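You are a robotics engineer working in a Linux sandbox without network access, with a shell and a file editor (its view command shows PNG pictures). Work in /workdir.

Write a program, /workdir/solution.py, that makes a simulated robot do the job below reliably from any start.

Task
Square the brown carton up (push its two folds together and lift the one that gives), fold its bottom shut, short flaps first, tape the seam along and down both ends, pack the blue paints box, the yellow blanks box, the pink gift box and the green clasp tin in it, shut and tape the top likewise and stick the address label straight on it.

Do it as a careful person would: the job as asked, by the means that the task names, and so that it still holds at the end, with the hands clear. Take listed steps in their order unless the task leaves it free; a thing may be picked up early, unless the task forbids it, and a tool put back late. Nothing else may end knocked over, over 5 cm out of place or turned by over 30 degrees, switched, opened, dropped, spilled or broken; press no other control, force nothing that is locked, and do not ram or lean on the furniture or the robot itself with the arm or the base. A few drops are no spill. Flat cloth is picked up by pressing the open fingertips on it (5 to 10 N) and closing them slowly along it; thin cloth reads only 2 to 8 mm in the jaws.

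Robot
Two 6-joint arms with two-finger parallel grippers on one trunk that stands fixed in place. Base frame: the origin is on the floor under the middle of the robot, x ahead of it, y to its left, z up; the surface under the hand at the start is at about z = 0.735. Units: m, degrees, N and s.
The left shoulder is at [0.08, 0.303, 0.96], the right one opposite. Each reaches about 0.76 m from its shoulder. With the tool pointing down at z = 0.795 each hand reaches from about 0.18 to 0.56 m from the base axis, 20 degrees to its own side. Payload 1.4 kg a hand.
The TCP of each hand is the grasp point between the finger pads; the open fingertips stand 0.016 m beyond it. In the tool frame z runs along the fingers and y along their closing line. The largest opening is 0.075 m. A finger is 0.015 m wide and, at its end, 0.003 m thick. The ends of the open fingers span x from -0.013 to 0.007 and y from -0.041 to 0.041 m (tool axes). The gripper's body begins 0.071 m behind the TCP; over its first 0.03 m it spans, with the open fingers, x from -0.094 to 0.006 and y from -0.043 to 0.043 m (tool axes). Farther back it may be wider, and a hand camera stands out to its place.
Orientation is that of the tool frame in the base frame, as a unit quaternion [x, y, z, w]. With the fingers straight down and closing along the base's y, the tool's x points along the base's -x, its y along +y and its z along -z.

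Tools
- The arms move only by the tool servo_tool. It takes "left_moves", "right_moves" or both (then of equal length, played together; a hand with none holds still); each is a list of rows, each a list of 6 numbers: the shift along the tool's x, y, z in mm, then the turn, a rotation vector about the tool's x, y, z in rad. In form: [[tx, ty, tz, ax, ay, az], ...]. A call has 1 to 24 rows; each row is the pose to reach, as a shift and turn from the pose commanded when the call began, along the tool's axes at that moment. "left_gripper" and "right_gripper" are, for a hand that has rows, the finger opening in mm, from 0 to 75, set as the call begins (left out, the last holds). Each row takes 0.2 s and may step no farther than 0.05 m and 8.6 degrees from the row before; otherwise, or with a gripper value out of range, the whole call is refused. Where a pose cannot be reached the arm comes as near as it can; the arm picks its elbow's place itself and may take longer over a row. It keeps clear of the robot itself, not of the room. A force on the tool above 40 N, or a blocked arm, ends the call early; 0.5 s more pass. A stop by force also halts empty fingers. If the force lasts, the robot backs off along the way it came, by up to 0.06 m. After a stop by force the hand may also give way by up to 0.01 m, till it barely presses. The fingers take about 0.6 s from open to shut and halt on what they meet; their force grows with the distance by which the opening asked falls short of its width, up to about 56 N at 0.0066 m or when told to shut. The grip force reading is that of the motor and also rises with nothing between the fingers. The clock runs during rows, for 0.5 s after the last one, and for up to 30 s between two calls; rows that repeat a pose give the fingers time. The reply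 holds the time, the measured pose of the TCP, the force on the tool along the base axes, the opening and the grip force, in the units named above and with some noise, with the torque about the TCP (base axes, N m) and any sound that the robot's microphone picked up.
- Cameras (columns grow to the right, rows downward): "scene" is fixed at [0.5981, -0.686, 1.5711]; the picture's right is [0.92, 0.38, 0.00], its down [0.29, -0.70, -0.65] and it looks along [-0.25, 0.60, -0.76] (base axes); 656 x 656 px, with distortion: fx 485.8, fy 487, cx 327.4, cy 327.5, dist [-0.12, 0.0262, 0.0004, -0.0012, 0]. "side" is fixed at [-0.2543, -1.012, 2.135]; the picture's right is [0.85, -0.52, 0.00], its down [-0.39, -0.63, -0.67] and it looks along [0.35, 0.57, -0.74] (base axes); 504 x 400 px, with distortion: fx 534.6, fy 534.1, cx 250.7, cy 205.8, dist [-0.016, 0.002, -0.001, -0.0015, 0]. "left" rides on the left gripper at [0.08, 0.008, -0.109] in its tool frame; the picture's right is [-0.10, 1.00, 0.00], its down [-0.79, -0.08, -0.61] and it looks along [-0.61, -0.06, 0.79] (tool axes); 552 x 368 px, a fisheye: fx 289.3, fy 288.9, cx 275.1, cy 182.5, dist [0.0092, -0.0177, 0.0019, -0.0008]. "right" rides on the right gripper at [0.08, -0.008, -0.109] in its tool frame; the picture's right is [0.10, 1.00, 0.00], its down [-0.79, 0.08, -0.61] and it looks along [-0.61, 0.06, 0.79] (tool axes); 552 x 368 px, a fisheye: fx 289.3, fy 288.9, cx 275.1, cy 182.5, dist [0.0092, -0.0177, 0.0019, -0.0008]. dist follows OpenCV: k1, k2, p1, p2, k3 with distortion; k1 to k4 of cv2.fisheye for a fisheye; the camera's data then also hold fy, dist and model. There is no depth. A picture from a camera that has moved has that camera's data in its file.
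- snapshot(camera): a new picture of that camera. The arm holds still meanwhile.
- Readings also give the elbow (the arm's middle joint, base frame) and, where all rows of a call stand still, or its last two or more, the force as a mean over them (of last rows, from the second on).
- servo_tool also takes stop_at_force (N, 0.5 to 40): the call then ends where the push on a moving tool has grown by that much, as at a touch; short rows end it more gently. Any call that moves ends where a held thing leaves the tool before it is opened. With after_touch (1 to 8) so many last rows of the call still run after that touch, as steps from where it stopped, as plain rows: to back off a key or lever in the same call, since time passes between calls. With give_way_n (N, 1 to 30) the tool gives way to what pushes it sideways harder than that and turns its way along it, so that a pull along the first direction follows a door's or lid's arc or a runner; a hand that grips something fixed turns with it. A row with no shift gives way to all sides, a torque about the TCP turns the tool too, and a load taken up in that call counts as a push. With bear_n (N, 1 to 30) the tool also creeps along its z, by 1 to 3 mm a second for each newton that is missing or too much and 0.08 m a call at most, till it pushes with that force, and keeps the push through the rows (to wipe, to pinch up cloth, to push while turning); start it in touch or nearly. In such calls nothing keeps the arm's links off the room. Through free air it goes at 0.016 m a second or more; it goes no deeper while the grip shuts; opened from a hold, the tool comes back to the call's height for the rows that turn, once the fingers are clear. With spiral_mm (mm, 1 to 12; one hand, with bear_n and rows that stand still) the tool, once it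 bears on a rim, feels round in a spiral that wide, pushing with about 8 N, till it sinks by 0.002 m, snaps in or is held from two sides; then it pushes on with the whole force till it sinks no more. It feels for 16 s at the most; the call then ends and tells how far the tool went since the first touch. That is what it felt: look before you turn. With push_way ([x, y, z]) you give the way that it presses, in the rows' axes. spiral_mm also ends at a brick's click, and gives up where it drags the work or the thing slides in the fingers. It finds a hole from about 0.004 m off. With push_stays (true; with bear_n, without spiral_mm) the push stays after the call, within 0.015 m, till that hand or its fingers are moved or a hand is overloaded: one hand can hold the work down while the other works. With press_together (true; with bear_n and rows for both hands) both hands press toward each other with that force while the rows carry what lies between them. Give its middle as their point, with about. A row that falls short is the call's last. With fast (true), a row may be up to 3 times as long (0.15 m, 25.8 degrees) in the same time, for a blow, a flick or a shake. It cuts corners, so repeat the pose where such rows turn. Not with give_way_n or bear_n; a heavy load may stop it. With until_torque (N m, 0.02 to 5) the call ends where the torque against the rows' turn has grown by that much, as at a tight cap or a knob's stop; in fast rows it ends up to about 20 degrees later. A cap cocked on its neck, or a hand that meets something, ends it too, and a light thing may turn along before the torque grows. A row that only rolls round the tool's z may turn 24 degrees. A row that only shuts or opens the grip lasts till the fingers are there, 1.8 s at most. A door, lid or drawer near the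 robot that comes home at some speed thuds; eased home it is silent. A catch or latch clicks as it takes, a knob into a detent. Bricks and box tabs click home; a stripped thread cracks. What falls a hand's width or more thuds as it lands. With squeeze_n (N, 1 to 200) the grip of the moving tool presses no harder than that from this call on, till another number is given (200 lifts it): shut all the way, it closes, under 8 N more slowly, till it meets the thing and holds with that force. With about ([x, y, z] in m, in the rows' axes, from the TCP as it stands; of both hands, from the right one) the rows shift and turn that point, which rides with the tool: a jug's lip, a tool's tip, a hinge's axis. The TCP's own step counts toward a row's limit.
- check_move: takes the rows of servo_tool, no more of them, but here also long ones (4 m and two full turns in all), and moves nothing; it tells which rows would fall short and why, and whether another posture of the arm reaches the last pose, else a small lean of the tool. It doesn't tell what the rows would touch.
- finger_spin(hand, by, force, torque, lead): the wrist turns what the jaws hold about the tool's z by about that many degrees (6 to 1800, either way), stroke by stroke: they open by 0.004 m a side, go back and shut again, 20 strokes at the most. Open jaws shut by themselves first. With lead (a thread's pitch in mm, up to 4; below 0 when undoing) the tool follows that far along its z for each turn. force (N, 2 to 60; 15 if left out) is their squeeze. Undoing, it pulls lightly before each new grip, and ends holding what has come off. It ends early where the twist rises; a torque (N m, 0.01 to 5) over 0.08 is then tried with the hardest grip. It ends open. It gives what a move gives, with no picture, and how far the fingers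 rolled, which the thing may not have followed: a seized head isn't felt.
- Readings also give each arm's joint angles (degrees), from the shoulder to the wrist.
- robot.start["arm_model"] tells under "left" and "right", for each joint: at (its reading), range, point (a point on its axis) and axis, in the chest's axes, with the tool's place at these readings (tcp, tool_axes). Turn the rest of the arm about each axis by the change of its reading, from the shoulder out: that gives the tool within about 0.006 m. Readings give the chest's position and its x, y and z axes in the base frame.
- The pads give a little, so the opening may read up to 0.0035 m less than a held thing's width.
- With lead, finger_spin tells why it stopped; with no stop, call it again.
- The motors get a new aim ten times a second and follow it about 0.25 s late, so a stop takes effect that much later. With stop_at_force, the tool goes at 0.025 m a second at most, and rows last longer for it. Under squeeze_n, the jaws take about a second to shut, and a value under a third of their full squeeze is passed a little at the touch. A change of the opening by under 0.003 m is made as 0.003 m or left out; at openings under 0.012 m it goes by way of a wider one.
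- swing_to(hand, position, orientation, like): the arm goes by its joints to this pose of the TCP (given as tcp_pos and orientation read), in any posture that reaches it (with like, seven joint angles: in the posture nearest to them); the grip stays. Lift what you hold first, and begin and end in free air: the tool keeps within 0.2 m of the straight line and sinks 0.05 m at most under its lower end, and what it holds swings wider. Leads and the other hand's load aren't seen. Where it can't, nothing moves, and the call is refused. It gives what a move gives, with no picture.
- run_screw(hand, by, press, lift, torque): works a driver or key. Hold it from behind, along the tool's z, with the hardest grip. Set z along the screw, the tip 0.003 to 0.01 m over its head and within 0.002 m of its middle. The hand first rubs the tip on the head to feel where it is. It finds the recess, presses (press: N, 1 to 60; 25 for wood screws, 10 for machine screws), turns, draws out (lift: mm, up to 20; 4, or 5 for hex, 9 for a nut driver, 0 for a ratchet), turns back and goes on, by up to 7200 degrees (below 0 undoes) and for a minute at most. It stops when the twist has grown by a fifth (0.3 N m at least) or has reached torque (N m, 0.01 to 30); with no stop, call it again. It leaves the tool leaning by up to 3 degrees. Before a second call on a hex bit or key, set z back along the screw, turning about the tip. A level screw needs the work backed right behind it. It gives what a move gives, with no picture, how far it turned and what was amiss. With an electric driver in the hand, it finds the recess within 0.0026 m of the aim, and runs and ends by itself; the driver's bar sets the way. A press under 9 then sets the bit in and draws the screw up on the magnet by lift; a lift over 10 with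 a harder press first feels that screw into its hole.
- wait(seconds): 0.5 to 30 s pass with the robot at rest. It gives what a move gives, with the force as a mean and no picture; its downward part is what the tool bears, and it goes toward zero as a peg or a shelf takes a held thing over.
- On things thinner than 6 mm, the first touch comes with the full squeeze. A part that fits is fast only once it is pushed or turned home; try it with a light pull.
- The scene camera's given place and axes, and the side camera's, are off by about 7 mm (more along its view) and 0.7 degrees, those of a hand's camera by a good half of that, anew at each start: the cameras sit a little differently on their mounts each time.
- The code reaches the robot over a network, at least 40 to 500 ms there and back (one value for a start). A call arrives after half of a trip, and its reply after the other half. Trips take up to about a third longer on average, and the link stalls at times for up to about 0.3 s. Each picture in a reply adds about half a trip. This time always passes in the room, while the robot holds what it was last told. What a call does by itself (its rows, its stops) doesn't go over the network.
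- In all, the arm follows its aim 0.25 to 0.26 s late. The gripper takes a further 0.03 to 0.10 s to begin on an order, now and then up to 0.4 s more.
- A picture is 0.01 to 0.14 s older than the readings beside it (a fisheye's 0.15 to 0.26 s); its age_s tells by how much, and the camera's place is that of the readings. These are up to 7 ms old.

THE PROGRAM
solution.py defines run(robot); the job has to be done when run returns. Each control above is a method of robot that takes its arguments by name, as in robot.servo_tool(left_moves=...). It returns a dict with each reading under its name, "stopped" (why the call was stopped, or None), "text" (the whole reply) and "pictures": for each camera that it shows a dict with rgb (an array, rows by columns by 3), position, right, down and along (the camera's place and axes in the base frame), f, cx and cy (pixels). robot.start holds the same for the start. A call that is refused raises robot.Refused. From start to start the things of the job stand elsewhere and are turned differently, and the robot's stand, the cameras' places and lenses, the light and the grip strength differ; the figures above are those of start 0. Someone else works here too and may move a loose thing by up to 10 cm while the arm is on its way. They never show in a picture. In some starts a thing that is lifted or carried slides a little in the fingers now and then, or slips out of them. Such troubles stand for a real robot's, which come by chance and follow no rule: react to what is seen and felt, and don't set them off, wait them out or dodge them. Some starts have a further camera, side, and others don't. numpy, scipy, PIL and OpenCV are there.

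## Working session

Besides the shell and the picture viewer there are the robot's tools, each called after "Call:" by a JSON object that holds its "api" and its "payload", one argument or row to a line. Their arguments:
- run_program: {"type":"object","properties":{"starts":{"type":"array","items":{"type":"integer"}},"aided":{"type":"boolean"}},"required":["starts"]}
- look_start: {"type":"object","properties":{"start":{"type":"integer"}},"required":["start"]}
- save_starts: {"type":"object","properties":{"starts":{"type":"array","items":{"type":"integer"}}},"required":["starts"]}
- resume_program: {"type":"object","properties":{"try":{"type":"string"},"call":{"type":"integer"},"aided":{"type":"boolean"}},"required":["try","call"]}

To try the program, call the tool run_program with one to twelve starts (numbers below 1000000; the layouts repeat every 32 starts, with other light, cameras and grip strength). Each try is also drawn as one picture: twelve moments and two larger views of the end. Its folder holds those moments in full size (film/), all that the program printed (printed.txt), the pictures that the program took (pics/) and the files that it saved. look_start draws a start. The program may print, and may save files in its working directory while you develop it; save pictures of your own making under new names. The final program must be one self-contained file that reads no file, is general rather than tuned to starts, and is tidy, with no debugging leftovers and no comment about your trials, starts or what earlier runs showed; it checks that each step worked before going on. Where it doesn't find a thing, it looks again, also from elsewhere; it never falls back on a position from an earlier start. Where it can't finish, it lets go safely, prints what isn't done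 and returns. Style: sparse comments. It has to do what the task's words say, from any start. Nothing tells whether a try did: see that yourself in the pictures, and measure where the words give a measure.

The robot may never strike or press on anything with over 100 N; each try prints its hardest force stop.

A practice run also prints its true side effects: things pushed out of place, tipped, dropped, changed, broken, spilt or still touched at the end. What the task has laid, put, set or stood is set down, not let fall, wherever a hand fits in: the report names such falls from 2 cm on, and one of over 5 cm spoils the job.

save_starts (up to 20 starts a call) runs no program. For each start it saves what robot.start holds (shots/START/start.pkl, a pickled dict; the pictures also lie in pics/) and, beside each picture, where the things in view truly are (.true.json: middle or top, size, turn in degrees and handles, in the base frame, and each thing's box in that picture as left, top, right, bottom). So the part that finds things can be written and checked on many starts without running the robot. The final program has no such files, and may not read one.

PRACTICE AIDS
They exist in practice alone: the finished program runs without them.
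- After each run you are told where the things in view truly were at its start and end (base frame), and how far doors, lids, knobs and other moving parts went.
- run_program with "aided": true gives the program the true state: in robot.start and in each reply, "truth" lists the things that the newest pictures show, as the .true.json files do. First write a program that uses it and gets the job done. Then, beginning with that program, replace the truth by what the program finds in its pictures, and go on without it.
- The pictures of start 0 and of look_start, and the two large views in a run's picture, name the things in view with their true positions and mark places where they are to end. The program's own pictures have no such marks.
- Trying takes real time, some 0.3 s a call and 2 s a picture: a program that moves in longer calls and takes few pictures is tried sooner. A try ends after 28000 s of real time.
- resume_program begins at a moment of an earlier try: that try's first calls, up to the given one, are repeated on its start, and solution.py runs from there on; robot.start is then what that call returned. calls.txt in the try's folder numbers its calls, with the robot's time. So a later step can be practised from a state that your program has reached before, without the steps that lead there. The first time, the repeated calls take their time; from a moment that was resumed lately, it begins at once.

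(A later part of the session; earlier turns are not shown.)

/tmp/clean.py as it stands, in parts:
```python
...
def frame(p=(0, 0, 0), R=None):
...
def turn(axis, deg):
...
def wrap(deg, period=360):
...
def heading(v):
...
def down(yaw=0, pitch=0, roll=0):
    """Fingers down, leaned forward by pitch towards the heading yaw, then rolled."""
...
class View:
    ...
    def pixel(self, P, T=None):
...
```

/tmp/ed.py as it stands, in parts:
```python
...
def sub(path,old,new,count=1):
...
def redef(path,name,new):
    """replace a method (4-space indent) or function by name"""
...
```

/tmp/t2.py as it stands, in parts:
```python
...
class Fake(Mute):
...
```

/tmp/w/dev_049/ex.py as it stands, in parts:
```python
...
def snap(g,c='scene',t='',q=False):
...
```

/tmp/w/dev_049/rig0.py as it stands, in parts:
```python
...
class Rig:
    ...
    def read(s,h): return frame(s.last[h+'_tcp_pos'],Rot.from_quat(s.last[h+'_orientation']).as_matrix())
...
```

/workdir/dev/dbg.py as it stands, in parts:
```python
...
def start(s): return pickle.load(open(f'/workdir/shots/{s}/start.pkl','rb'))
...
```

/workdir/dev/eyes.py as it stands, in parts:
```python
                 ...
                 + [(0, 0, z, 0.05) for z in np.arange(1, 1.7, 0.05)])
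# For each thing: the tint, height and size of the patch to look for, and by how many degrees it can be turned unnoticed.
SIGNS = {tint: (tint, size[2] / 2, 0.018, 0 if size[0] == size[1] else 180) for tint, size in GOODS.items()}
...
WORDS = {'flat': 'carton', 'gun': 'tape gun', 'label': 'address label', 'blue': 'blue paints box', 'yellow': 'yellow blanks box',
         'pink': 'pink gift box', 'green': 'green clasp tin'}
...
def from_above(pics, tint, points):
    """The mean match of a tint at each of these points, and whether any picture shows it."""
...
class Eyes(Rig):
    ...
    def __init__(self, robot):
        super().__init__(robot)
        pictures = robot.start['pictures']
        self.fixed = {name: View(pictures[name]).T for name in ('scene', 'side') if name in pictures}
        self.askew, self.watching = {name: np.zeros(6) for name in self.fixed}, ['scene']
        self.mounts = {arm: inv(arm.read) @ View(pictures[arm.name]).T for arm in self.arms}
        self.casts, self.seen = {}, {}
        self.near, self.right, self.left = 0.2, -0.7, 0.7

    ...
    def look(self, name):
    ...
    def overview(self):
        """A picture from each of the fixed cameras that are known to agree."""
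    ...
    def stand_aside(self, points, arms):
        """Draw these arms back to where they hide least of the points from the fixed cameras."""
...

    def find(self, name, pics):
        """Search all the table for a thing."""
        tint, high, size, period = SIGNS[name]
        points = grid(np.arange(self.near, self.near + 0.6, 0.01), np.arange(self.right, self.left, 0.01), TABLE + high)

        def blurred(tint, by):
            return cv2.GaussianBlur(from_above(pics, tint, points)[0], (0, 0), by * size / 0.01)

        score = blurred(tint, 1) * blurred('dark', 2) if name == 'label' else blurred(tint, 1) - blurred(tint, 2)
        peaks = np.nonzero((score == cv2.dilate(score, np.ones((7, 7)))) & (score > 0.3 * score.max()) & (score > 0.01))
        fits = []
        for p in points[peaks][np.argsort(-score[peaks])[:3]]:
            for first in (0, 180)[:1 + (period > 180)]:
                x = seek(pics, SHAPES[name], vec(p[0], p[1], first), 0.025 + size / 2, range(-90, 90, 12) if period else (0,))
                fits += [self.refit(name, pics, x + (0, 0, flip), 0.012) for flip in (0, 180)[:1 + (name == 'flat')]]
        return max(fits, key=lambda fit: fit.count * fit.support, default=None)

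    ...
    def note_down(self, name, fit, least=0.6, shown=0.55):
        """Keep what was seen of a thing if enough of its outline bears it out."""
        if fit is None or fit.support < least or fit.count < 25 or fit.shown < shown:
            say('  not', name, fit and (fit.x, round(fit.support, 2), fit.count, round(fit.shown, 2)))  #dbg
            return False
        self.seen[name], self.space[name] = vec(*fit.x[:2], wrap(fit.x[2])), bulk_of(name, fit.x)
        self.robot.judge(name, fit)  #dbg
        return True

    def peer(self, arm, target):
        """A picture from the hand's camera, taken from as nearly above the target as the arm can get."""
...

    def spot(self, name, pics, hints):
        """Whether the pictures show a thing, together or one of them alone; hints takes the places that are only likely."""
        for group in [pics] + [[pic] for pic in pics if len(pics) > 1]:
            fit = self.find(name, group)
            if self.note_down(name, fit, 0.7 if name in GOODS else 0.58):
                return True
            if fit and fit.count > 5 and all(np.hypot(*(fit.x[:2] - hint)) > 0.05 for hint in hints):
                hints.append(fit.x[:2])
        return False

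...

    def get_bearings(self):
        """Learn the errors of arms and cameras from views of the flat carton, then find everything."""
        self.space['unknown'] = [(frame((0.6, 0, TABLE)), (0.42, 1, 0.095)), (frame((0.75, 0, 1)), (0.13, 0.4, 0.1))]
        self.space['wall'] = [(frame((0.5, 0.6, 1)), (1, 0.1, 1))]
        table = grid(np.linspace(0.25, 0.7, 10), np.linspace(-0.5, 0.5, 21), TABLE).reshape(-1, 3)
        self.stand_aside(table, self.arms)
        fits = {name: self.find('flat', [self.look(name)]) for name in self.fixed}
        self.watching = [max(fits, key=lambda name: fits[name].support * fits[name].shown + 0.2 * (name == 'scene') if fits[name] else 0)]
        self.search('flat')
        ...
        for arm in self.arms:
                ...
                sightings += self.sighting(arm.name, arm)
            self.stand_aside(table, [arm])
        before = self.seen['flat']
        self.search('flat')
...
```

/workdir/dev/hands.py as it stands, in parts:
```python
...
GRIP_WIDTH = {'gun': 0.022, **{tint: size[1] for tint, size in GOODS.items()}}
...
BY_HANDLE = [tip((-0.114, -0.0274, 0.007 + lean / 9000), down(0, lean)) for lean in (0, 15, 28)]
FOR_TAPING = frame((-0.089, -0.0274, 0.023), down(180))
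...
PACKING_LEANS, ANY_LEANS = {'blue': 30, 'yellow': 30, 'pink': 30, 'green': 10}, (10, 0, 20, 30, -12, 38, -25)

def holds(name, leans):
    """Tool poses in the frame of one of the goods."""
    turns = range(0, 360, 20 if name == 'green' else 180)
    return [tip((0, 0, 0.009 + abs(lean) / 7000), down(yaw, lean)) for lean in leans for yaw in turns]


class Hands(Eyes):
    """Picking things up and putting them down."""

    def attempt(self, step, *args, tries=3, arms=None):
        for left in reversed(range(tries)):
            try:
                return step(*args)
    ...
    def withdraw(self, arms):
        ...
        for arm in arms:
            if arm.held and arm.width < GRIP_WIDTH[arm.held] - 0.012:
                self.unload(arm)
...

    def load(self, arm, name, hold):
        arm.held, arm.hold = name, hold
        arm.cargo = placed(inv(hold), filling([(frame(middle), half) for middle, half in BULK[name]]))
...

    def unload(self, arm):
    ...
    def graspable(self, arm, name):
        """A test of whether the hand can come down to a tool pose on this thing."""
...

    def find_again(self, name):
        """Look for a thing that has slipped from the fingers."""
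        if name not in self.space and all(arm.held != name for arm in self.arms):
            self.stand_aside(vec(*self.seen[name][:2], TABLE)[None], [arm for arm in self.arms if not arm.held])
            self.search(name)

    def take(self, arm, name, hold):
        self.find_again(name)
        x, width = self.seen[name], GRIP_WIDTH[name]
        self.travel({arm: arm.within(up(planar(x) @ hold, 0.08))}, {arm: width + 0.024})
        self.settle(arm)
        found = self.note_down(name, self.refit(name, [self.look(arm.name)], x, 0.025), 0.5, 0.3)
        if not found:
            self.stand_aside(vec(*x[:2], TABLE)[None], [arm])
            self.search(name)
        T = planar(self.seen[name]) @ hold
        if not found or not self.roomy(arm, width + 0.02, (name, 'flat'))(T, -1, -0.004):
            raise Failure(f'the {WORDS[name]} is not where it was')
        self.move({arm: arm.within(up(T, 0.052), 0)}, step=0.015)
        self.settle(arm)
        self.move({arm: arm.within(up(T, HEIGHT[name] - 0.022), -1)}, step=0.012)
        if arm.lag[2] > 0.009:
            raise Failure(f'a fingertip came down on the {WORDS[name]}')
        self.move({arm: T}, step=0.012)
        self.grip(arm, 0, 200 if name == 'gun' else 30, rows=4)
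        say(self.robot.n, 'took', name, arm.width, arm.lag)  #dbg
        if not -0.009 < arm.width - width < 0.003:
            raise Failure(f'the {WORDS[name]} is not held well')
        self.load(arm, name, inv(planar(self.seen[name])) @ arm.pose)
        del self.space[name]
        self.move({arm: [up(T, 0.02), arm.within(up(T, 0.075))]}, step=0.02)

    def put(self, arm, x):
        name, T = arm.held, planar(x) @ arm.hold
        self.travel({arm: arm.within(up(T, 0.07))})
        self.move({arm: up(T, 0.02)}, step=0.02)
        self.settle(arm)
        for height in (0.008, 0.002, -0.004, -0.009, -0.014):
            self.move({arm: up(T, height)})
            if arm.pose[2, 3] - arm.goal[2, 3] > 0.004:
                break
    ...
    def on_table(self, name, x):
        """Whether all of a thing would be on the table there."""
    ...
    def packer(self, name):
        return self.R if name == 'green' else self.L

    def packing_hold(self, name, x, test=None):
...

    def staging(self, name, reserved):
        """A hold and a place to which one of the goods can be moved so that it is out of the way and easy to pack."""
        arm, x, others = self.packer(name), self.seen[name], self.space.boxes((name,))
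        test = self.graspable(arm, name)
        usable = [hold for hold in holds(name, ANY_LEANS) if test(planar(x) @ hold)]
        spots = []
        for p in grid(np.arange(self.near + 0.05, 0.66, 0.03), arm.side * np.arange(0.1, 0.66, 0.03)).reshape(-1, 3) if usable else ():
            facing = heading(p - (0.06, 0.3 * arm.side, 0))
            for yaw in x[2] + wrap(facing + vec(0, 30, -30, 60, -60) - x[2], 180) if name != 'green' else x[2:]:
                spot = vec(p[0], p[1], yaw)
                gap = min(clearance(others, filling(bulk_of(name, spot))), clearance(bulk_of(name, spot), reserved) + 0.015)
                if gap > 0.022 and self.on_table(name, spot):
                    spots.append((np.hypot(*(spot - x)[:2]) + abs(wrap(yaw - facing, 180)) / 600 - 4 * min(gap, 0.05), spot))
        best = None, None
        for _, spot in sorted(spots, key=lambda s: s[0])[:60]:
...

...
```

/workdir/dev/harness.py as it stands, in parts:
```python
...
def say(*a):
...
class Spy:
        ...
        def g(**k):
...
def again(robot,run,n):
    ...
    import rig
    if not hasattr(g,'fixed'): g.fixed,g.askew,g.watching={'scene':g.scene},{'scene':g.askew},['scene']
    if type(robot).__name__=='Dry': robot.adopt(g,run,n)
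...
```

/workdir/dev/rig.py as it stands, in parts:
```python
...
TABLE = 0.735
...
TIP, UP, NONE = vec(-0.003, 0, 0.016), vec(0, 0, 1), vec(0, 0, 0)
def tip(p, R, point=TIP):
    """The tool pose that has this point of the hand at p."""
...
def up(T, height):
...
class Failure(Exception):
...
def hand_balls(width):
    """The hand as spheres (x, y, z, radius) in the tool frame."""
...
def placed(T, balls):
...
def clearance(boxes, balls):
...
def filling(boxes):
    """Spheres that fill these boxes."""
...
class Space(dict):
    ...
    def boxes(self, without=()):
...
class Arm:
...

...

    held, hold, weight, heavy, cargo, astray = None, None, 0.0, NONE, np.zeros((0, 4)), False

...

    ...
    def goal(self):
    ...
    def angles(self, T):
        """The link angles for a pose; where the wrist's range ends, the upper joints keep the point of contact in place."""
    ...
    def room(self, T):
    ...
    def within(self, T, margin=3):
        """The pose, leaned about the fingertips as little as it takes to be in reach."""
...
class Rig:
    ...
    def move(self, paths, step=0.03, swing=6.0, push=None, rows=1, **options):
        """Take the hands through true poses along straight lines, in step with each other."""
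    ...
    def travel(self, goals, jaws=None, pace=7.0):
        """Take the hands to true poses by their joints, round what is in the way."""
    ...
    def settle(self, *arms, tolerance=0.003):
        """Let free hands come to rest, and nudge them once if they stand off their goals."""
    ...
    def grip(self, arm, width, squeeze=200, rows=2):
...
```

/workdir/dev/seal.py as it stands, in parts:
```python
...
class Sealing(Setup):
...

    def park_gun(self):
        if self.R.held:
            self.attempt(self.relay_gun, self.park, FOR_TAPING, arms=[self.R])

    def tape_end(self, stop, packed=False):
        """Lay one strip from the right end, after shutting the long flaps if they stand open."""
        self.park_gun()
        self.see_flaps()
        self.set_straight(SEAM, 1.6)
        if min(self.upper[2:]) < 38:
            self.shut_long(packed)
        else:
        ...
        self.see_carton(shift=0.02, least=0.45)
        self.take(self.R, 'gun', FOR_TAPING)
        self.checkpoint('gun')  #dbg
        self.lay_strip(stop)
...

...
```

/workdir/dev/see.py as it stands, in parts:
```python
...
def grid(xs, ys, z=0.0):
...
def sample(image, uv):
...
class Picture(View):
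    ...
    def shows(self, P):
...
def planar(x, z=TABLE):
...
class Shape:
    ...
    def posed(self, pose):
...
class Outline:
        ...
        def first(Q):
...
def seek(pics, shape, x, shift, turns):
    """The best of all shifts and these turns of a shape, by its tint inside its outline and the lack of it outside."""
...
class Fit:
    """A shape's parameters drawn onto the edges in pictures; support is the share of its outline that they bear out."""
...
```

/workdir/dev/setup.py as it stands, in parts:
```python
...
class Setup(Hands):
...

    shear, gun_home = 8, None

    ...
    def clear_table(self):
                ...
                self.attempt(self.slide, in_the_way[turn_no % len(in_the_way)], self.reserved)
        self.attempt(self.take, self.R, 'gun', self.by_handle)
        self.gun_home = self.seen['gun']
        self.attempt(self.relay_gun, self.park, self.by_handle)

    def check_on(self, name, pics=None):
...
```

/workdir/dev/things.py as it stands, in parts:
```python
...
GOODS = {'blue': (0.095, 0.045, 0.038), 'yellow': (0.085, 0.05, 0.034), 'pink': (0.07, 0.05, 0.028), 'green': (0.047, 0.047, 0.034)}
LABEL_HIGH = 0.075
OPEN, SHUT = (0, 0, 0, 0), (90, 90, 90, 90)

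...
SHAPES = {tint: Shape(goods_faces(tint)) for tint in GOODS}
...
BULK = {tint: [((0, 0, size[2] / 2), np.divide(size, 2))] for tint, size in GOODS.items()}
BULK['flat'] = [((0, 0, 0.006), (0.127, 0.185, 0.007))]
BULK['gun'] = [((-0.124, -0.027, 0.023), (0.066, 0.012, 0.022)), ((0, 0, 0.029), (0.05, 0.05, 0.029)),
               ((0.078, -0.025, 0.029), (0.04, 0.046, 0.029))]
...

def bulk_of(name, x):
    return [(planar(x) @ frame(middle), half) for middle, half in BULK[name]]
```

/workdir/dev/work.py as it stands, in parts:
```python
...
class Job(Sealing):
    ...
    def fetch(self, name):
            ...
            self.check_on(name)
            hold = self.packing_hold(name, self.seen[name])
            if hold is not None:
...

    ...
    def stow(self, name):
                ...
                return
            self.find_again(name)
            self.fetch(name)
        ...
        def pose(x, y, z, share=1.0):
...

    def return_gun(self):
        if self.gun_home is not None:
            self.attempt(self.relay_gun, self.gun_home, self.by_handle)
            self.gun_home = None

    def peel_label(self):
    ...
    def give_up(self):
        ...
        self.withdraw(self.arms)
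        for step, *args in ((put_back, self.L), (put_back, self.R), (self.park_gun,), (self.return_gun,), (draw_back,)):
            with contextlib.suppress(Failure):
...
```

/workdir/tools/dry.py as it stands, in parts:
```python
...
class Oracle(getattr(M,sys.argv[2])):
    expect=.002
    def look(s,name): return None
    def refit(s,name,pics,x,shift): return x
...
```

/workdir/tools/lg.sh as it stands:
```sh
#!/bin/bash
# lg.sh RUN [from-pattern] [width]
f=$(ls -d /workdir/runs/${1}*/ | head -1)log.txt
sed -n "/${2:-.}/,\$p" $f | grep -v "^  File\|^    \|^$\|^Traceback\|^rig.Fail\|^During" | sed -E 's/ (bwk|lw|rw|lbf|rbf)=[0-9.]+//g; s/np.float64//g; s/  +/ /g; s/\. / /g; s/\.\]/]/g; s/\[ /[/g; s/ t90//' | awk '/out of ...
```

```bash
cd /workdir; cat > /tmp/t3.py <<'E'
exec(open('/tmp/t2.py').read().split('for n in map')[0])
L=pickle.load(open('/workdir/dev/layouts.pkl','rb'))
import warnings; warnings.simplefilter('ignore')
def near(pics,q,rel):
    xs, ys = np.arange(0.15, 0.44, 0.005), np.arange(-0.5, 0.5, 0.005)
    points, steps = grid(xs, ys, TABLE), []
    for pic in pics:
        grey, shown = sample(pic.grey, pic.pixel(points)), pic.shows(points.reshape(-1, 3)).reshape(len(xs), -1)
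        steps.append(np.where(shown[3:] & shown[:-3],np.abs(np.log(grey[3:] / grey[:-3])),np.nan))
    S=np.hstack(steps); S=np.nansum(np.minimum(S,q),1)/(np.isfinite(S).sum(1)+40)
    return xs[np.nonzero(S>=rel*S.max())[0][-1]+1]
E={}
for f in sorted(glob.glob('/workdir/shots/*/start.pkl')):
    n=int(f.split('/')[-2]); st=pickle.load(open(f,'rb')); g=Job(Fake(st)); g.watching=['scene','side']; pics=g.overview()
    for q in (.08,.15,.3):
      for rel in (1,.9,.8):
        for k,p in enumerate((pics,pics[:1])):
            e=round((near(p,q,rel)-L[n%32][2])*1000)
            if abs(e)>22: E.setdefault((q,rel,k),[]).append((n,e))
for k in sorted(E): print(k,E[k])
E
python3 /tmp/t3.py | cut -c1-250| head -30
```

```text
(0.08, 0.8, 0) [(19, -35), (209, 45), (227, 65), (28, 25), (29, 175)]
(0.08, 0.8, 1) [(102, 90), (19, -35), (20, 75), (222, 45), (227, -25), (23, 60), (28, 25), (7, -25)]
(0.08, 0.9, 0) [(19, -45), (209, 40), (28, 25)]
(0.08, 0.9, 1) [(19, -40), (225, -85), (227, -25), (7, -25)]
(0.08, 1, 0) [(134, -25), (19, -45), (225, -175), (227, -30)]
(0.08, 1, 1) [(134, -25), (19, -45), (210, -150), (214, -135), (225, -165), (227, -25), (228, -25), (31, -25), (7, -25)]
(0.15, 0.8, 0) [(19, -35), (209, 40), (28, 25)]
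(0.15, 0.8, 1) [(19, -35), (225, -165), (227, -25), (28, 25), (7, -25)]
(0.15, 0.9, 0) [(19, -45), (225, -175)]
(0.15, 0.9, 1) [(19, -40), (225, -165), (227, -25), (7, -25)]
(0.15, 1, 0) [(134, -25), (19, -45), (225, -175)]
(0.15, 1, 1) [(11, -35), (19, -45), (210, -155), (214, -135), (225, -165), (227, -25), (228, -25), (7, -25)]
(0.3, 0.8, 0) [(19, -40), (209, 40), (225, -175), (28, 25)]
(0.3, 0.8, 1) [(19, -35), (225, -165), (227, -25), (7, -25)]
(0.3, 0.9, 0) [(19, -45), (225, -175)]
(0.3, 0.9, 1) [(19, -40), (225, -165), (227, -25), (7, -25)]
(0.3, 1, 0) [(19, -45), (225, -175)]
(0.3, 1, 1) [(11, -30), (19, -45), (225, -170), (227, -25), (7, -25)]
```

```bash
cd /workdir; cat > /tmp/e.py <<'E'
exec(open('/workdir/tools/ed.py').read())
redef('eyes.py','measure_table','''
    def measure_table(self, pics):
        """Find the table's edges, and fence off the wall at its left end."""
        xs, ys = np.arange(0.1, 0.95, 0.005), np.arange(-0.8, 0.8, 0.005)
        table, shown = from_above(pics, 'table', grid(xs, ys, TABLE))

        def extent(values, axis):
            bare = (table.sum(axis) > 0.3 * shown.sum(axis)) & (shown.sum(axis) > 12)
            return values[cv2.morphologyEx(bare.astype(np.uint8), cv2.MORPH_OPEN, np.ones((5, 1))).ravel() > 0][[0, -1]]

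        self.near, (self.right, self.left) = extent(xs, 1)[0], extent(ys, 0)
        if self.near < 0.17:
            # The floor has the table's colour, but not its brightness.
            points = grid(xs[12:64], ys[60:-60], TABLE)
            greys = [np.log(sample(pic.grey, pic.pixel(points))) for pic in pics]
            self.near = xs[13 + sum(np.abs(grey[3:] - grey[:-3]).clip(0, 0.15).sum(1) for grey in greys).argmax()]
        self.space['wall'] = [(frame((0.5, self.left + 0.1, 1)), (1, 0.1, 1))]
''')
E
python3 /tmp/e.py; cat > /tmp/t3.py <<'E'
exec(open('/tmp/t2.py').read().split('for n in map')[0])
L=pickle.load(open('/workdir/dev/layouts.pkl','rb'))
for f in sorted(glob.glob('/workdir/shots/*/start.pkl')):
    n=int(f.split('/')[-2]); st=pickle.load(open(f,'rb')); g=Job(Fake(st)); g.watching=['scene','side']; pics=g.overview(); o=[]
    for p in (pics,pics[:1]):
        g.measure_table(p); o.append((vec(g.near,g.right,g.left)-L[n%32][2:])*1000)
    if np.abs(np.array(o)[:,:2]).max()>22: print(n,*o)
E
python3 /tmp/t3.py | head -30
```

```text
19 [-40.  -5.   0.] [-40.  -5.   0.]
201 [ 5. 25. 20.] [10. 30.  5.]
227 [-5.  5.  0.] [-25.   0. -15.]
231 [ -5. -85.  15.] [ -5. -85. -20.]
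29 [  5. -30. -10.] [  5. -30.  -5.]
7 [-25. -90.  20.] [-30. -10. -20.]
```

```bash
cd /workdir; ls runs/072_start105/snaps | grep png | tail -32 | tr '\n' ' '; tools/lg.sh 072_start105 "== checkpoint.*gun" 170 200 | tail -48 | head -30; ls runs/072_start105/ck runs/072_start105/film
```

```text
0488_scene.png 0491_left.png 0493_scene.png 0496_right.png 0498_scene.png 0501_right.png 0503_scene.png 0506_right.png 0508_scene.png 0511_right.png 0513_scene.png 0516_scene.png 0519_right.png 0521_scene.png 0524_right.png 0526_scene.png 0529_left.png 0531_scene.png 0534_left.png 0536_scene.png 0539_left.png 0541_scene.png 0544_left.png 0546_scene.png 0549_right.png 0551_scene.png 0554_right.png 0556_scene.png 0559_right.png 0561_scene.png 0564_right.png 0566_scene.png  not gun (array([0.574, -0.275, 117.747]), (0.16), 31, (0.9))
 not gun (array([0.634, -0.341, -52.803]), (0.1), 18, (0.99))
 not gun (array([0.603, -0.272, 125.932]), (0.31), 50, (0.88))
 not gun (array([0.653, -0.338, -51.296]), (0.13), 23, (0.99))
 not gun None
 not gun (array([0.649, -0.342, -54.142]), (0.14), 24, (0.99))
 not gun None
 not gun (array([0.653, -0.338, 98.482]), (0.13), 21, (0.86))
 not gun None
 not gun (array([0.652, -0.337, -51.299]), (0.12), 21, (0.99))
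 not gun (array([0.678, -0.236, 157.551]), (0.05), 5, (0.99))
 not gun (array([0.653, -0.338, 94.954]), (0.15), 23, (0.87))
 not gun (array([0.633, -0.283, 94.301]), (0.25), 39, (0.89))
 not gun (array([0.653, -0.338, 98.626]), (0.14), 22, (0.86))
 not gun (array([0.616, -0.267, 101.145]), (0.26), 51, (0.89))
 not gun (array([0.653, -0.338, 98.619]), (0.15), 23, (0.86))
 not gun (array([0.604, -0.257, 160.488]), (0.2), 24, (0.71))
 not gun (array([0.633, -0.342, -53.444]), (0.11), 19, (0.99))
 not gun (array([0.571, -0.28 , 120.33 ]), (0.29), 45, (0.72))
 not gun (array([0.64 , -0.348, -52.143]), (0.14), 25, (0.99))
!! relay_gun (array([0.508, -0.235, -3.214]),) the tape gun cannot be found
mpt
 not gun (array([0.649, -0.341, -53.655]), (0.13), 23, (0.99))
 not gun (array([0.579, -0.277, 120.161]), (0.18), 35, (0.9))
 not gun (array([0.658, -0.339, -44.806]), (0.1), 17, (0.99))
 not gun (array([0.608, -0.271, 125.659]), (0.36), 54, (0.82))
 not gun (array([0.658, -0.339, -44.94 ]), (0.09), 16, (0.99))
 not gun None
 not gun (array([0.657, -0.339, -51.132]), (0.11), 19, (0.99))
 not gun (array([0.689, 0.144, -17.284]), (0.13), 18, (0.67))
runs/072_start105/ck:
139.pkl
153.pkl
195.pkl
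70.pkl
96.pkl

runs/072_start105/film:
00_0s.png
01_285s.png
02_458s.png
03_569s.png
04_648s.png
05_695s.png
06_742s.png
07_788s.png
08_826s.png
09_857s.png
10_880s.png
11_902s.png
```

```bash
cd /workdir/runs/072_start105; ls snaps | grep png | awk -F_ '$1>190 && $1<262' | tr '\n' ' '; sed -n '/checkpoint 195/,$p' log.txt | head -14 | cut -c1-220; python3 /workdir/tools/mont.py /tmp/m.png $(ls snaps/*right.png | awk -F'[/_]' '$2>190' | head -9) -c 3 -s 0.9
```

```text
0204_scene.png 0205_scene.png 0206_scene.png 0211_scene.png 0213_scene.png 0216_right.png 0218_scene.png 0221_right.png 0223_scene.png 0226_left.png 0228_scene.png 0231_left.png 0233_scene.png 0236_left.png 0238_scene.png 0241_left.png 0243_scene.png 0246_right.png 0248_scene.png 0251_right.png 0253_scene.png 0256_right.png 0258_scene.png 0261_right.png == checkpoint 195 gun
  [197] servo_tool stopped in row 12 (right hand): the held thing left the tool; the commanded pose is now the measured one ['heard: thud']
STOP stopped in row 12 (right hand): the held thing left the tool; the commanded pose is now the measured one
!! tape_end (0.055,) the held thing left the tool
- bool(short), **options)
    ~~~~~~~~~^^^^^^^^^^^^^^^^^^^^^^^^^^^^^^^^^^^^^^^^^^^^^^^^^^^^^^^^^^^^^^^^^^^^^^^^^^^^^^^^^^^^^^^^^
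  File "/workdir/dev/harness.py", line 84, in send
    n=g.robot.n; aims={a:a.aim.copy() for a in orders}; plain(g,orders,jaws,**k); ok=1
                                                        ~~~~~^^^^^^^^^^^^^^^^^^^
  File "/workdir/dev/rig.py", line 267, in send
    raise Failure(r['stopped'].split(';')[0].split(': ')[-1])
rig.Failure: the held thing left the tool

  flaps 51,51:0.96/145 51,90:0.93/131 91,50:0.91/128 90,90:0.88/114
```

View /tmp/m.png

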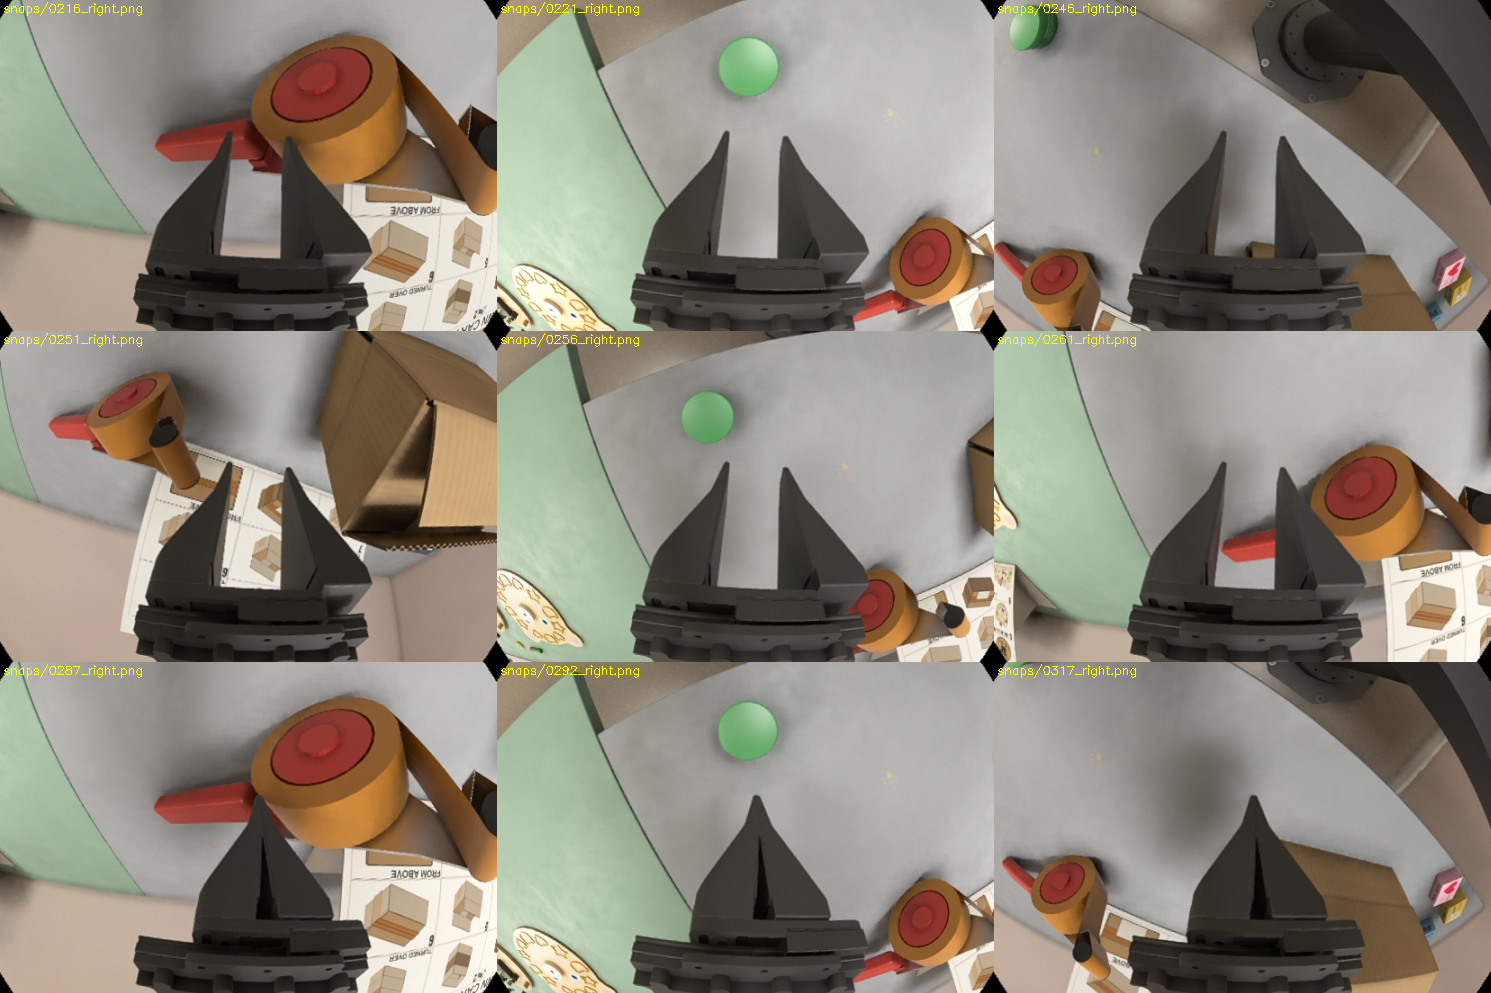

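```bash
cd /workdir; cat > /tmp/t4.py <<'E'
exec(open('/workdir/tools/snap.py').read())
for d in sorted(glob.glob('/workdir/runs/0[67][0-9]_*')):
    f=sorted(glob.glob(d+'/snaps/*scene.pkl'))
    if f: print(d.split('/')[-1],pickle.load(open(f[0],'rb'))[1][:3,3].round(1),end='; ')
E
python3 /tmp/t4.py; python3 tools/mont.py /tmp/m.png runs/072_start105/snaps/0213_scene.png runs/072_start105/snaps/0218_scene.png -c 2 -s 1.2
```

```text
061_start37 [-0.1 -0.7  1.5]; 061_start42 [ 0.6 -0.5  1.7]; 061_start58 [ 0.8 -0.6  1.6]; 061_start61 [ 0.7 -0.4  1.6]; 062_start58 [ 0.8 -0.6  1.6]; 063_start58 [ 0.8 -0.6  1.6]; 064_start58 [ 0.8 -0.6  1.6]; 065_start64 [ 0.8 -0.4  1.7]; 065_start71 [ 0.1 -0.7  1.4]; 065_start76 [ 0.5 -0.7  1.6]; 068_start69 [ 0.1 -0.8  1.5]; 068_start71 [ 0.1 -0.7  1.4]; 068_start76 [ 0.5 -0.7  1.6]; 068_start93 [ 0.8 -1.1  2. ]; 069_start69 [ 0.1 -0.8  1.5]; 069_start71 [ 0.1 -0.7  1.4]; 069_start93 [ 0.8 -1.1  2. ]; 069_start98 [-0.  -1.   1.6]; 070_start98 [-0.  -1.   1.6]; 072_start102 [-0.5 -0.6  1.6]; 072_start104 [ 0.1 -0.8  1.5]; 072_start105 [ 0.8 -0.6  1.5]; 072_start99 [ 0.2 -0.8  1.6]; 
```

View /tmp/m.png

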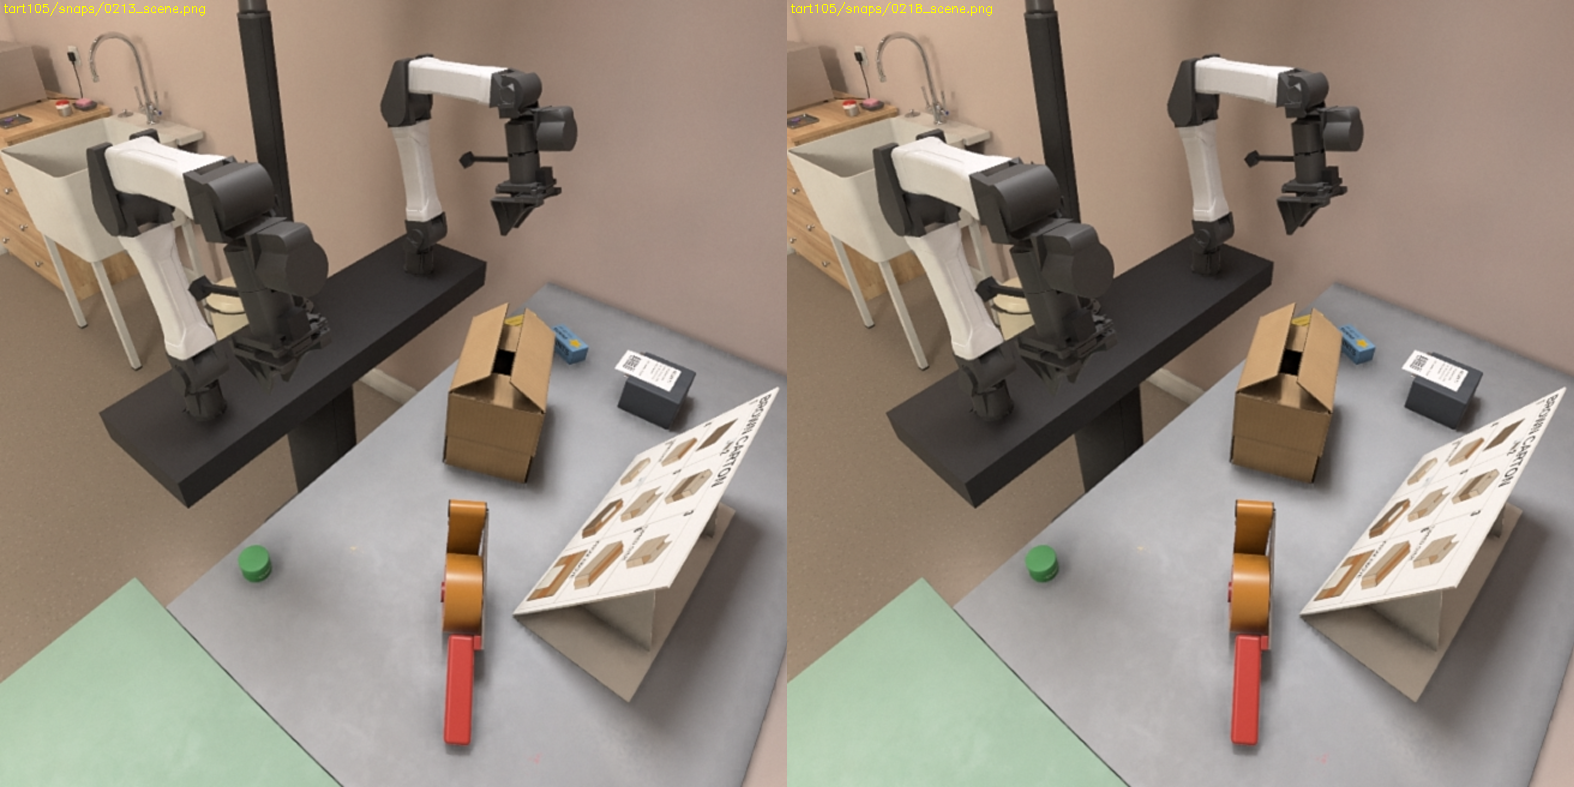

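```bash
cd /workdir; cat > /tmp/e.py <<'E'
exec(open('/workdir/tools/ed.py').read())
sub('things.py','''def bulk_of(name, x):
    return [(planar(x) @ frame(middle), half) for middle, half in BULK[name]]''','''def bulk_of(name, x, lie=FLAT):
    return [(planar(x) @ lie @ frame(middle), half) for middle, half in BULK[name]]


def resting(name, R):
    """The frame of a thing that is turned by R and rests on z = 0, with the part that is grasped over the origin."""
    middle = R @ BULK[name][0][0]
    return frame((-middle[0], -middle[1], -(SHAPES[name].faces @ R[2]).min()), R)


# The ways in which a thing may come to lie when it is dropped.
LIES = {tint: [FLAT, resting(tint, rx(90)), resting(tint, ry(90))][:3 - (tint == 'green')] for tint in GOODS}
LIES['gun'] = [FLAT] + [resting('gun', R) for R in (rx(180), rx(-90) @ rz(-21.6), rx(90) @ rz(6.6))]''')
sub('things.py',"OPEN, SHUT = (0, 0, 0, 0), (90, 90, 90, 90)","OPEN, SHUT, FLAT = (0, 0, 0, 0), (90, 90, 90, 90), np.eye(4)")
sub('things.py',"BULK['gun'] = [((-0.124, -0.027, 0.023), (0.066, 0.012, 0.022)),","BULK['gun'] = [((-0.124, -0.027, 0.029), (0.066, 0.012, 0.016)),")
sub('eyes.py','''    def find(self, name, pics):
        """Search all the table for a thing."""
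        tint, high, size, period = SIGNS[name]
''','''    def find(self, name, pics, lie=FLAT):
        """Search all the table for a thing."""
        tint, high, size, period = SIGNS[name]
        if lie is not FLAT:
            high, period = at(lie, BULK[name][0][0])[2], period or 180
''')
sub('eyes.py','''        fits = []
        for p in points''','''        shape, fits = SHAPES[name].posed(lambda x: planar(x) @ lie), []
        for p in points''')
sub('eyes.py',"x = seek(pics, SHAPES[name], vec(p[0], p[1], first)","x = seek(pics, shape, vec(p[0], p[1], first)")
sub('eyes.py',"self.refit(name, pics, x + (0, 0, flip), 0.012)","self.refit(name, pics, x + (0, 0, flip), 0.012, lie)")
redef('eyes.py','refit','''
    def refit(self, name, pics, x, shift, lie=FLAT):
        shape, turns = SHAPES[name].posed(lambda x: planar(x) @ lie), SIGNS[name][3] > 0 or lie is not FLAT
        fit = Fit(pics, shape, seek(pics, shape, x, shift, (-8, -4, 0, 4, 8) if turns else (0,)), (0.02, 0.02, 10 * turns))
        fit.lie = lie
        return fit
''')
sub('eyes.py',"self.seen[name], self.space[name] = vec(*fit.x[:2], wrap(fit.x[2])), bulk_of(name, fit.x)","self.seen[name], self.space[name] = vec(*fit.x[:2], wrap(fit.x[2])), bulk_of(name, fit.x, fit.lie)")
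s=open('/workdir/dev/eyes.py').read()
a=s.index('    def spot(self'); b=s.index('    def get_bearings')
s=s[:a]+'''    def glances(self, pics, hints):
        """Pictures of the fixed cameras, together and singly, then also of the hands' from the hinted places and all round."""
        yield pics
        yield from ([pic] for pic in pics if len(pics) > 1)
        for x, y in hints[::-1] + [(self.near + x, y) for y in (0.35, 0.1, -0.15, -0.4) for x in (0.1, 0.3)]:
            arm = self.L if y > 0 else self.R
            pic = None if arm.held or arm.push.any() else self.peer(arm, vec(x, y, TABLE))
            if pic:
                yield [pic]
                self.stand_aside(vec(x, y, TABLE)[None], [arm])
                yield self.overview()

    def search(self, name, pics=None, lies=(FLAT,)):
        """Find a thing wherever it is, and tell in which of these ways it lies."""
        hints = [self.seen[name][:2]] if name in self.seen else []
        for group in self.glances(pics or self.overview(), hints):
            fits = [fit for fit in (self.find(name, group, lie) for lie in lies) if fit]
            fit = max(fits, key=lambda fit: fit.count * fit.support ** 2 * (1 + 0.15 * (fit.lie is FLAT)), default=None)
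            len(lies) > 1 and say('  lies', *['%.2f/%d' % (f.support, f.count) for f in fits])  #dbg
            if self.note_down(name, fit, 0.7 if name in GOODS and not group[0].fisheye else 0.58):
                return fit.lie
            if fit and fit.count > 5 and all(np.hypot(*(fit.x[:2] - hint)) > 0.05 for hint in hints):
                hints.append(fit.x[:2])
        raise Failure(f'the {WORDS[name]} cannot be found')

'''+s[b:]
open('/workdir/dev/eyes.py','w').write(s)
sub('eyes.py',"self.casts, self.seen = {}, {}","self.casts, self.seen, self.home = {}, {}, {}")
sub('eyes.py',"""        table = grid(np.linspace(0.25, 0.7, 10), np.linspace(-0.5, 0.5, 21), TABLE).reshape(-1, 3)
        self.stand_aside(table, self.arms)""","        self.stand_aside(TABLE_TOP, self.arms)")
sub('eyes.py',"self.stand_aside(table, [arm])","self.stand_aside(TABLE_TOP, [arm])")
sub('eyes.py',"# For each thing: the tint","TABLE_TOP = grid(np.linspace(0.25, 0.7, 10), np.linspace(-0.5, 0.5, 21), TABLE).reshape(-1, 3)\n# For each thing: the tint")

sub('rig.py',"held, hold, weight, heavy, cargo, astray = None, None, 0.0, NONE, np.zeros((0, 4)), False","held, hold, span, weight, heavy, cargo, astray = None, None, 0.0, 0.0, NONE, np.zeros((0, 4)), False")
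sub('hands.py',"arm.width < GRIP_WIDTH[arm.held] - 0.012","arm.width < arm.span - 0.012")
sub('hands.py',"arm.held, arm.hold = name, hold","arm.held, arm.hold, arm.span = name, hold, arm.width")
redef('hands.py','holds','''
def holds(name, leans):
    """Tool poses in the frame of a thing."""
    if name == 'gun':
        return BY_HANDLE + [tip((-0.092, -0.0274, 0.009), down(180, lean)) for lean in (0, -20, 20)]
    turns = range(0, 360, 20 if name == 'green' else 180)
    return [tip((0, 0, 0.009 + abs(lean) / 7000), down(yaw, lean)) for lean in leans for yaw in turns]


def alike(a, b):
    return np.hypot(*(a - b)[:2]) < 0.02 and abs(wrap(a[2] - b[2])) < 8
''')
redef('hands.py','find_again','''
    def find_again(self, name):
        """Look for a thing that has slipped from the fingers, and lay it flat if it has tumbled."""
        for _ in range(4):
            if name in self.space or self.packer(name).held == name:
                return
            self.stand_aside(TABLE_TOP, [arm for arm in self.arms if not arm.held and not arm.push.any()])
            lie = self.search(name, lies=LIES[name])
            if lie is not FLAT:
                del self.space[name]
                self.lay_flat(name, lie)
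        raise Failure(f'the {WORDS[name]} does not lie flat')

    def lay_flat(self, name, lie):
        """Grasp a thing that has tumbled, and set it down turned as far back as the table lets the hand go."""
        arm, G, (middle, half) = self.packer(name), planar(self.seen[name]) @ lie, BULK[name][0]
        roomy, others, p = self.roomy(arm, 0.075), bulk_of(name, self.seen[name], lie)[1:], at(G, middle)
        p[2] = max(p[2], TABLE + 0.025, (p[2] + np.abs(G[2, :3]) @ half - 0.025) * (name in GOODS))
        grasps = [frame(p, down(heading(G[:3, axis]) + way, lean)) for lean in (*ANY_LEANS, 50) for way in (90, -90)
                  for axis in range(3) if half[axis] < 0.028 and abs(G[2, axis]) < 0.2]
        grasps = [T for T in grasps if roomy(T, 1, 0.002) and (not others or clearance(others, placed(T, hand_balls(0.03))) > 0)]
        spots = self.free_spots(name, np.arange(0, 360, 30), self.turning)[:400]
        tilts = [turn(axis, tilt) @ rx(over) for tilt in (0, 20, 35, 48, 90) for axis in ((1, 0, 0), (-1, 0, 0), (0, 1, 0), (0, -1, 0))
                 for over in (0, 180)[:1 + (name in GOODS)]]
        plans = ((T, frame((*middle[:2], 0)) @ resting(name, R) @ inv(G) @ T) for R in tilts for T in grasps)
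        plans = ((T, spot, planar(spot) @ S) for T, S in plans if (placed(S, hand_balls(0.075)) @ (0, 0, 1, -1)).min() > 0.006 for spot in spots)
        T, spot, S = next((plan for plan in plans if roomy(plan[2], 3, 0.01) and arm.room(up(plan[2], 0.05)) > 0), [None] * 3)
        if T is None:
            raise Failure(f'the {WORDS[name]} cannot be taken as it lies')
        say('lay flat', name, arm.angles(T), spot, arm.angles(S), (S @ inv(T) @ G)[2, :3])  #dbg
        self.space[name] = bulk_of(name, self.seen[name], lie)
        try:
            self.travel({arm: arm.within(T @ frame((0, 0, -0.08)))}, {arm: 0.075})
        finally:
            del self.space[name]
        self.settle(arm)
        self.move({arm: T}, step=0.012)
        if self.grip(arm, 0, 200 if name == 'gun' else 30, rows=5) < 0.015:
            raise Failure(f'the {WORDS[name]} is not held well')
        self.load(arm, name, inv(G) @ T)
        self.spot = spot
        self.move({arm: arm.within(up(T, 0.07))}, step=0.02)
        self.lower_to(arm, S)
        self.grip(arm, 0.075, rows=4)
        self.move({arm: arm.within(up(arm.goal @ frame((0, 0, -0.06)), 0.01))}, step=0.012)
        self.seen[name] = spot
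''')
sub('hands.py',"""        self.load(arm, name, inv(planar(self.seen[name])) @ arm.pose)
""","""        self.load(arm, name, inv(planar(self.seen[name])) @ arm.pose)
        self.home.setdefault(name, self.seen[name])
""")
redef('hands.py','put','''
    def lower_to(self, arm, T):
        """Bring what a hand holds down until the table bears it."""
        self.travel({arm: arm.within(up(T, 0.07))})
        self.move({arm: up(T, 0.02)}, step=0.02)
        self.settle(arm)
        for height in (0.008, 0.002, -0.004, -0.009, -0.014):
            self.move({arm: up(T, height)})
            if arm.pose[2, 3] - arm.goal[2, 3] > 0.004:
                break
        self.unload(arm)
        self.move({arm: up(arm.goal, arm.pose[2, 3] - arm.goal[2, 3])})

    def put(self, arm, x):
        name, T = arm.held, planar(x) @ arm.hold
        self.lower_to(arm, T)
        self.grip(arm, GRIP_WIDTH[name] + 0.024, rows=3)
        self.seen[name], self.space[name] = vec(*x), bulk_of(name, x)
        self.move({arm: [arm.within(up(T, 0.035), 0), arm.within(up(T, 0.08))]})
        self.note_down(name, self.refit(name, [self.look(arm.name)], x, 0.025), 0.5, 0.3)
''')
sub('hands.py',"return self.R if name == 'green' else self.L","return self.R if name in ('green', 'gun') else self.L")
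redef('hands.py','packing_hold','''
    def onward_hold(self, name, x, test=None):
        """The hold by which one of the goods goes from there into the carton, or the tape gun to where it is bound."""
        arm = self.packer(name)
        if name == 'gun':
            roomy = self.roomy(arm, 0.042, (name, 'flat'))
            return next((hold for hold in [self.by_handle, *holds(name, ())] if all(roomy(planar(p) @ hold, 0, -0.002) for p in (x, self.bound))), None)
        test = test or self.graspable(arm, name)
        for off in (0, -5, 5):
            usable = [hold for hold in holds(name, [PACKING_LEANS[name] + off]) if test(planar(x) @ hold)]
            if usable:
                return max(usable, key=lambda hold: arm.room(planar(x) @ hold))
        return None

    def free_spots(self, name, turns, reserved):
        """Places for a thing with these turns from the way that its arm faces, the nearest and roomiest first."""
        arm, x, others, spots = self.packer(name), self.seen[name], self.space.boxes((name,)), []
        period = 360 if max(turns) > 90 else 180
        for p in grid(np.arange(self.near + 0.05, 0.66, 0.03), arm.side * np.arange(0.1, 0.66, 0.03)).reshape(-1, 3):
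            facing = heading(p - (0.06, 0.3 * arm.side, 0))
            for yaw in x[2] + wrap(facing + turns - x[2], period) if name != 'green' or period > 180 else x[2:]:
                spot = vec(p[0], p[1], yaw)
                gap = min(clearance(others, filling(bulk_of(name, spot))), clearance(bulk_of(name, spot), reserved) + 0.015)
                if gap > 0.022 and self.on_table(name, spot):
                    away = np.hypot(*(spot - x)[:2]) + abs(wrap(yaw - facing, 180)) / 600 if period < 360 else np.hypot(*(p[:2] - (0.42, 0.35 * arm.side)))
                    spots.append((away - 4 * min(gap, 0.05), spot))
        return [spot for _, spot in sorted(spots, key=lambda s: s[0])]
''')
redef('hands.py','staging','''
    def staging(self, name, reserved):
        """A hold and a place to which a thing can be moved so that it is out of the way and easy to take onward."""
        test, best = self.graspable(self.packer(name), name), (None, None)
        usable = [hold for hold in holds(name, ANY_LEANS) if test(planar(self.seen[name]) @ hold)]
        turns, count = (np.arange(0, 360, 30), 400) if name == 'gun' else (vec(0, 30, -30, 60, -60), 60)
        for spot in self.free_spots(name, turns, reserved)[:count] if usable else ():
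            hold = next((hold for hold in usable if test(planar(spot) @ hold)), None)
            if hold is not None and self.onward_hold(name, spot, test) is not None:
                return hold, spot
            if hold is not None and best[0] is None:
                best = hold, spot
        return best
''')
sub('work.py',"self.packing_hold(","self.onward_hold(")
redef('setup.py','relay_gun','''
    def move_gun(self, x):
        """Bring the tape gun to a place, by way of another if no one hold serves for both."""
        R, self.bound = self.R, x
        for _ in range(4):
            if R.held:
                self.put(R, self.spot)
            self.find_again('gun')
            if alike(self.seen['gun'], x) and 'gun' in self.home:
                return
            hold, self.spot = self.onward_hold('gun', self.seen['gun']), x
            if hold is None:
                hold, self.spot = self.staging('gun', self.turning)
            if hold is None:
                hold, self.spot = self.by_handle, x
            self.take(R, 'gun', hold)
        raise Failure('the tape gun does not stay where it is put')
''')
sub('setup.py',"""        self.attempt(self.take, self.R, 'gun', self.by_handle)
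        self.gun_home = self.seen['gun']
        self.attempt(self.relay_gun, self.park, self.by_handle)
""","""        self.park_gun()

    def park_gun(self):
        self.attempt(self.move_gun, self.park, tries=4, arms=[self.R])
""")
sub('setup.py',"shear, gun_home = 8, None","shear = 8")
sub('seal.py',"""    def park_gun(self):
        if self.R.held:
            self.attempt(self.relay_gun, self.park, FOR_TAPING, arms=[self.R])

""","")
sub('seal.py',"        self.take(self.R, 'gun', FOR_TAPING)\n","        self.spot = self.park\n        self.take(self.R, 'gun', FOR_TAPING)\n")
redef('work.py','return_gun','''
    def return_gun(self):
        if 'gun' in self.home:
            self.attempt(self.move_gun, self.home['gun'], tries=4)
''')
sub('work.py',"for step, *args in ((put_back, self.L), (put_back, self.R), (self.park_gun,), (self.return_gun,), (draw_back,)):","for step, *args in ((put_back, self.L), (put_back, self.R), (self.return_gun,), (draw_back,)):")
sub('harness.py',"    if not hasattr(g,'fixed')","    if not hasattr(g,'home'): g.home={'gun':g.gun_home}; g.spot=g.park\n    for a in g.arms: a.span=a.span or a.width\n    if not hasattr(g,'fixed')")
E
python3 /tmp/e.py; sed -i 's/def look(s,name): return None/def look(s,name): return None\n    def overview(s): return [None]/' tools/dry.py; time python3 tools/dry.py work Job "$(cat /tmp/all.txt)" 0 1 2 3 | cut -c1-400 | tail -20
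```

```text
0 1008s/11s peel_label:l:fixed=-5 
1 966s/11s peel_label:l:fixed=-5 
2 859s/10s peel_label:l:fixed=-5 
3 971s/12s peel_label:l:fixed=-7 
real	0m46.422s
user	0m46.294s
sys	0m0.135s
```

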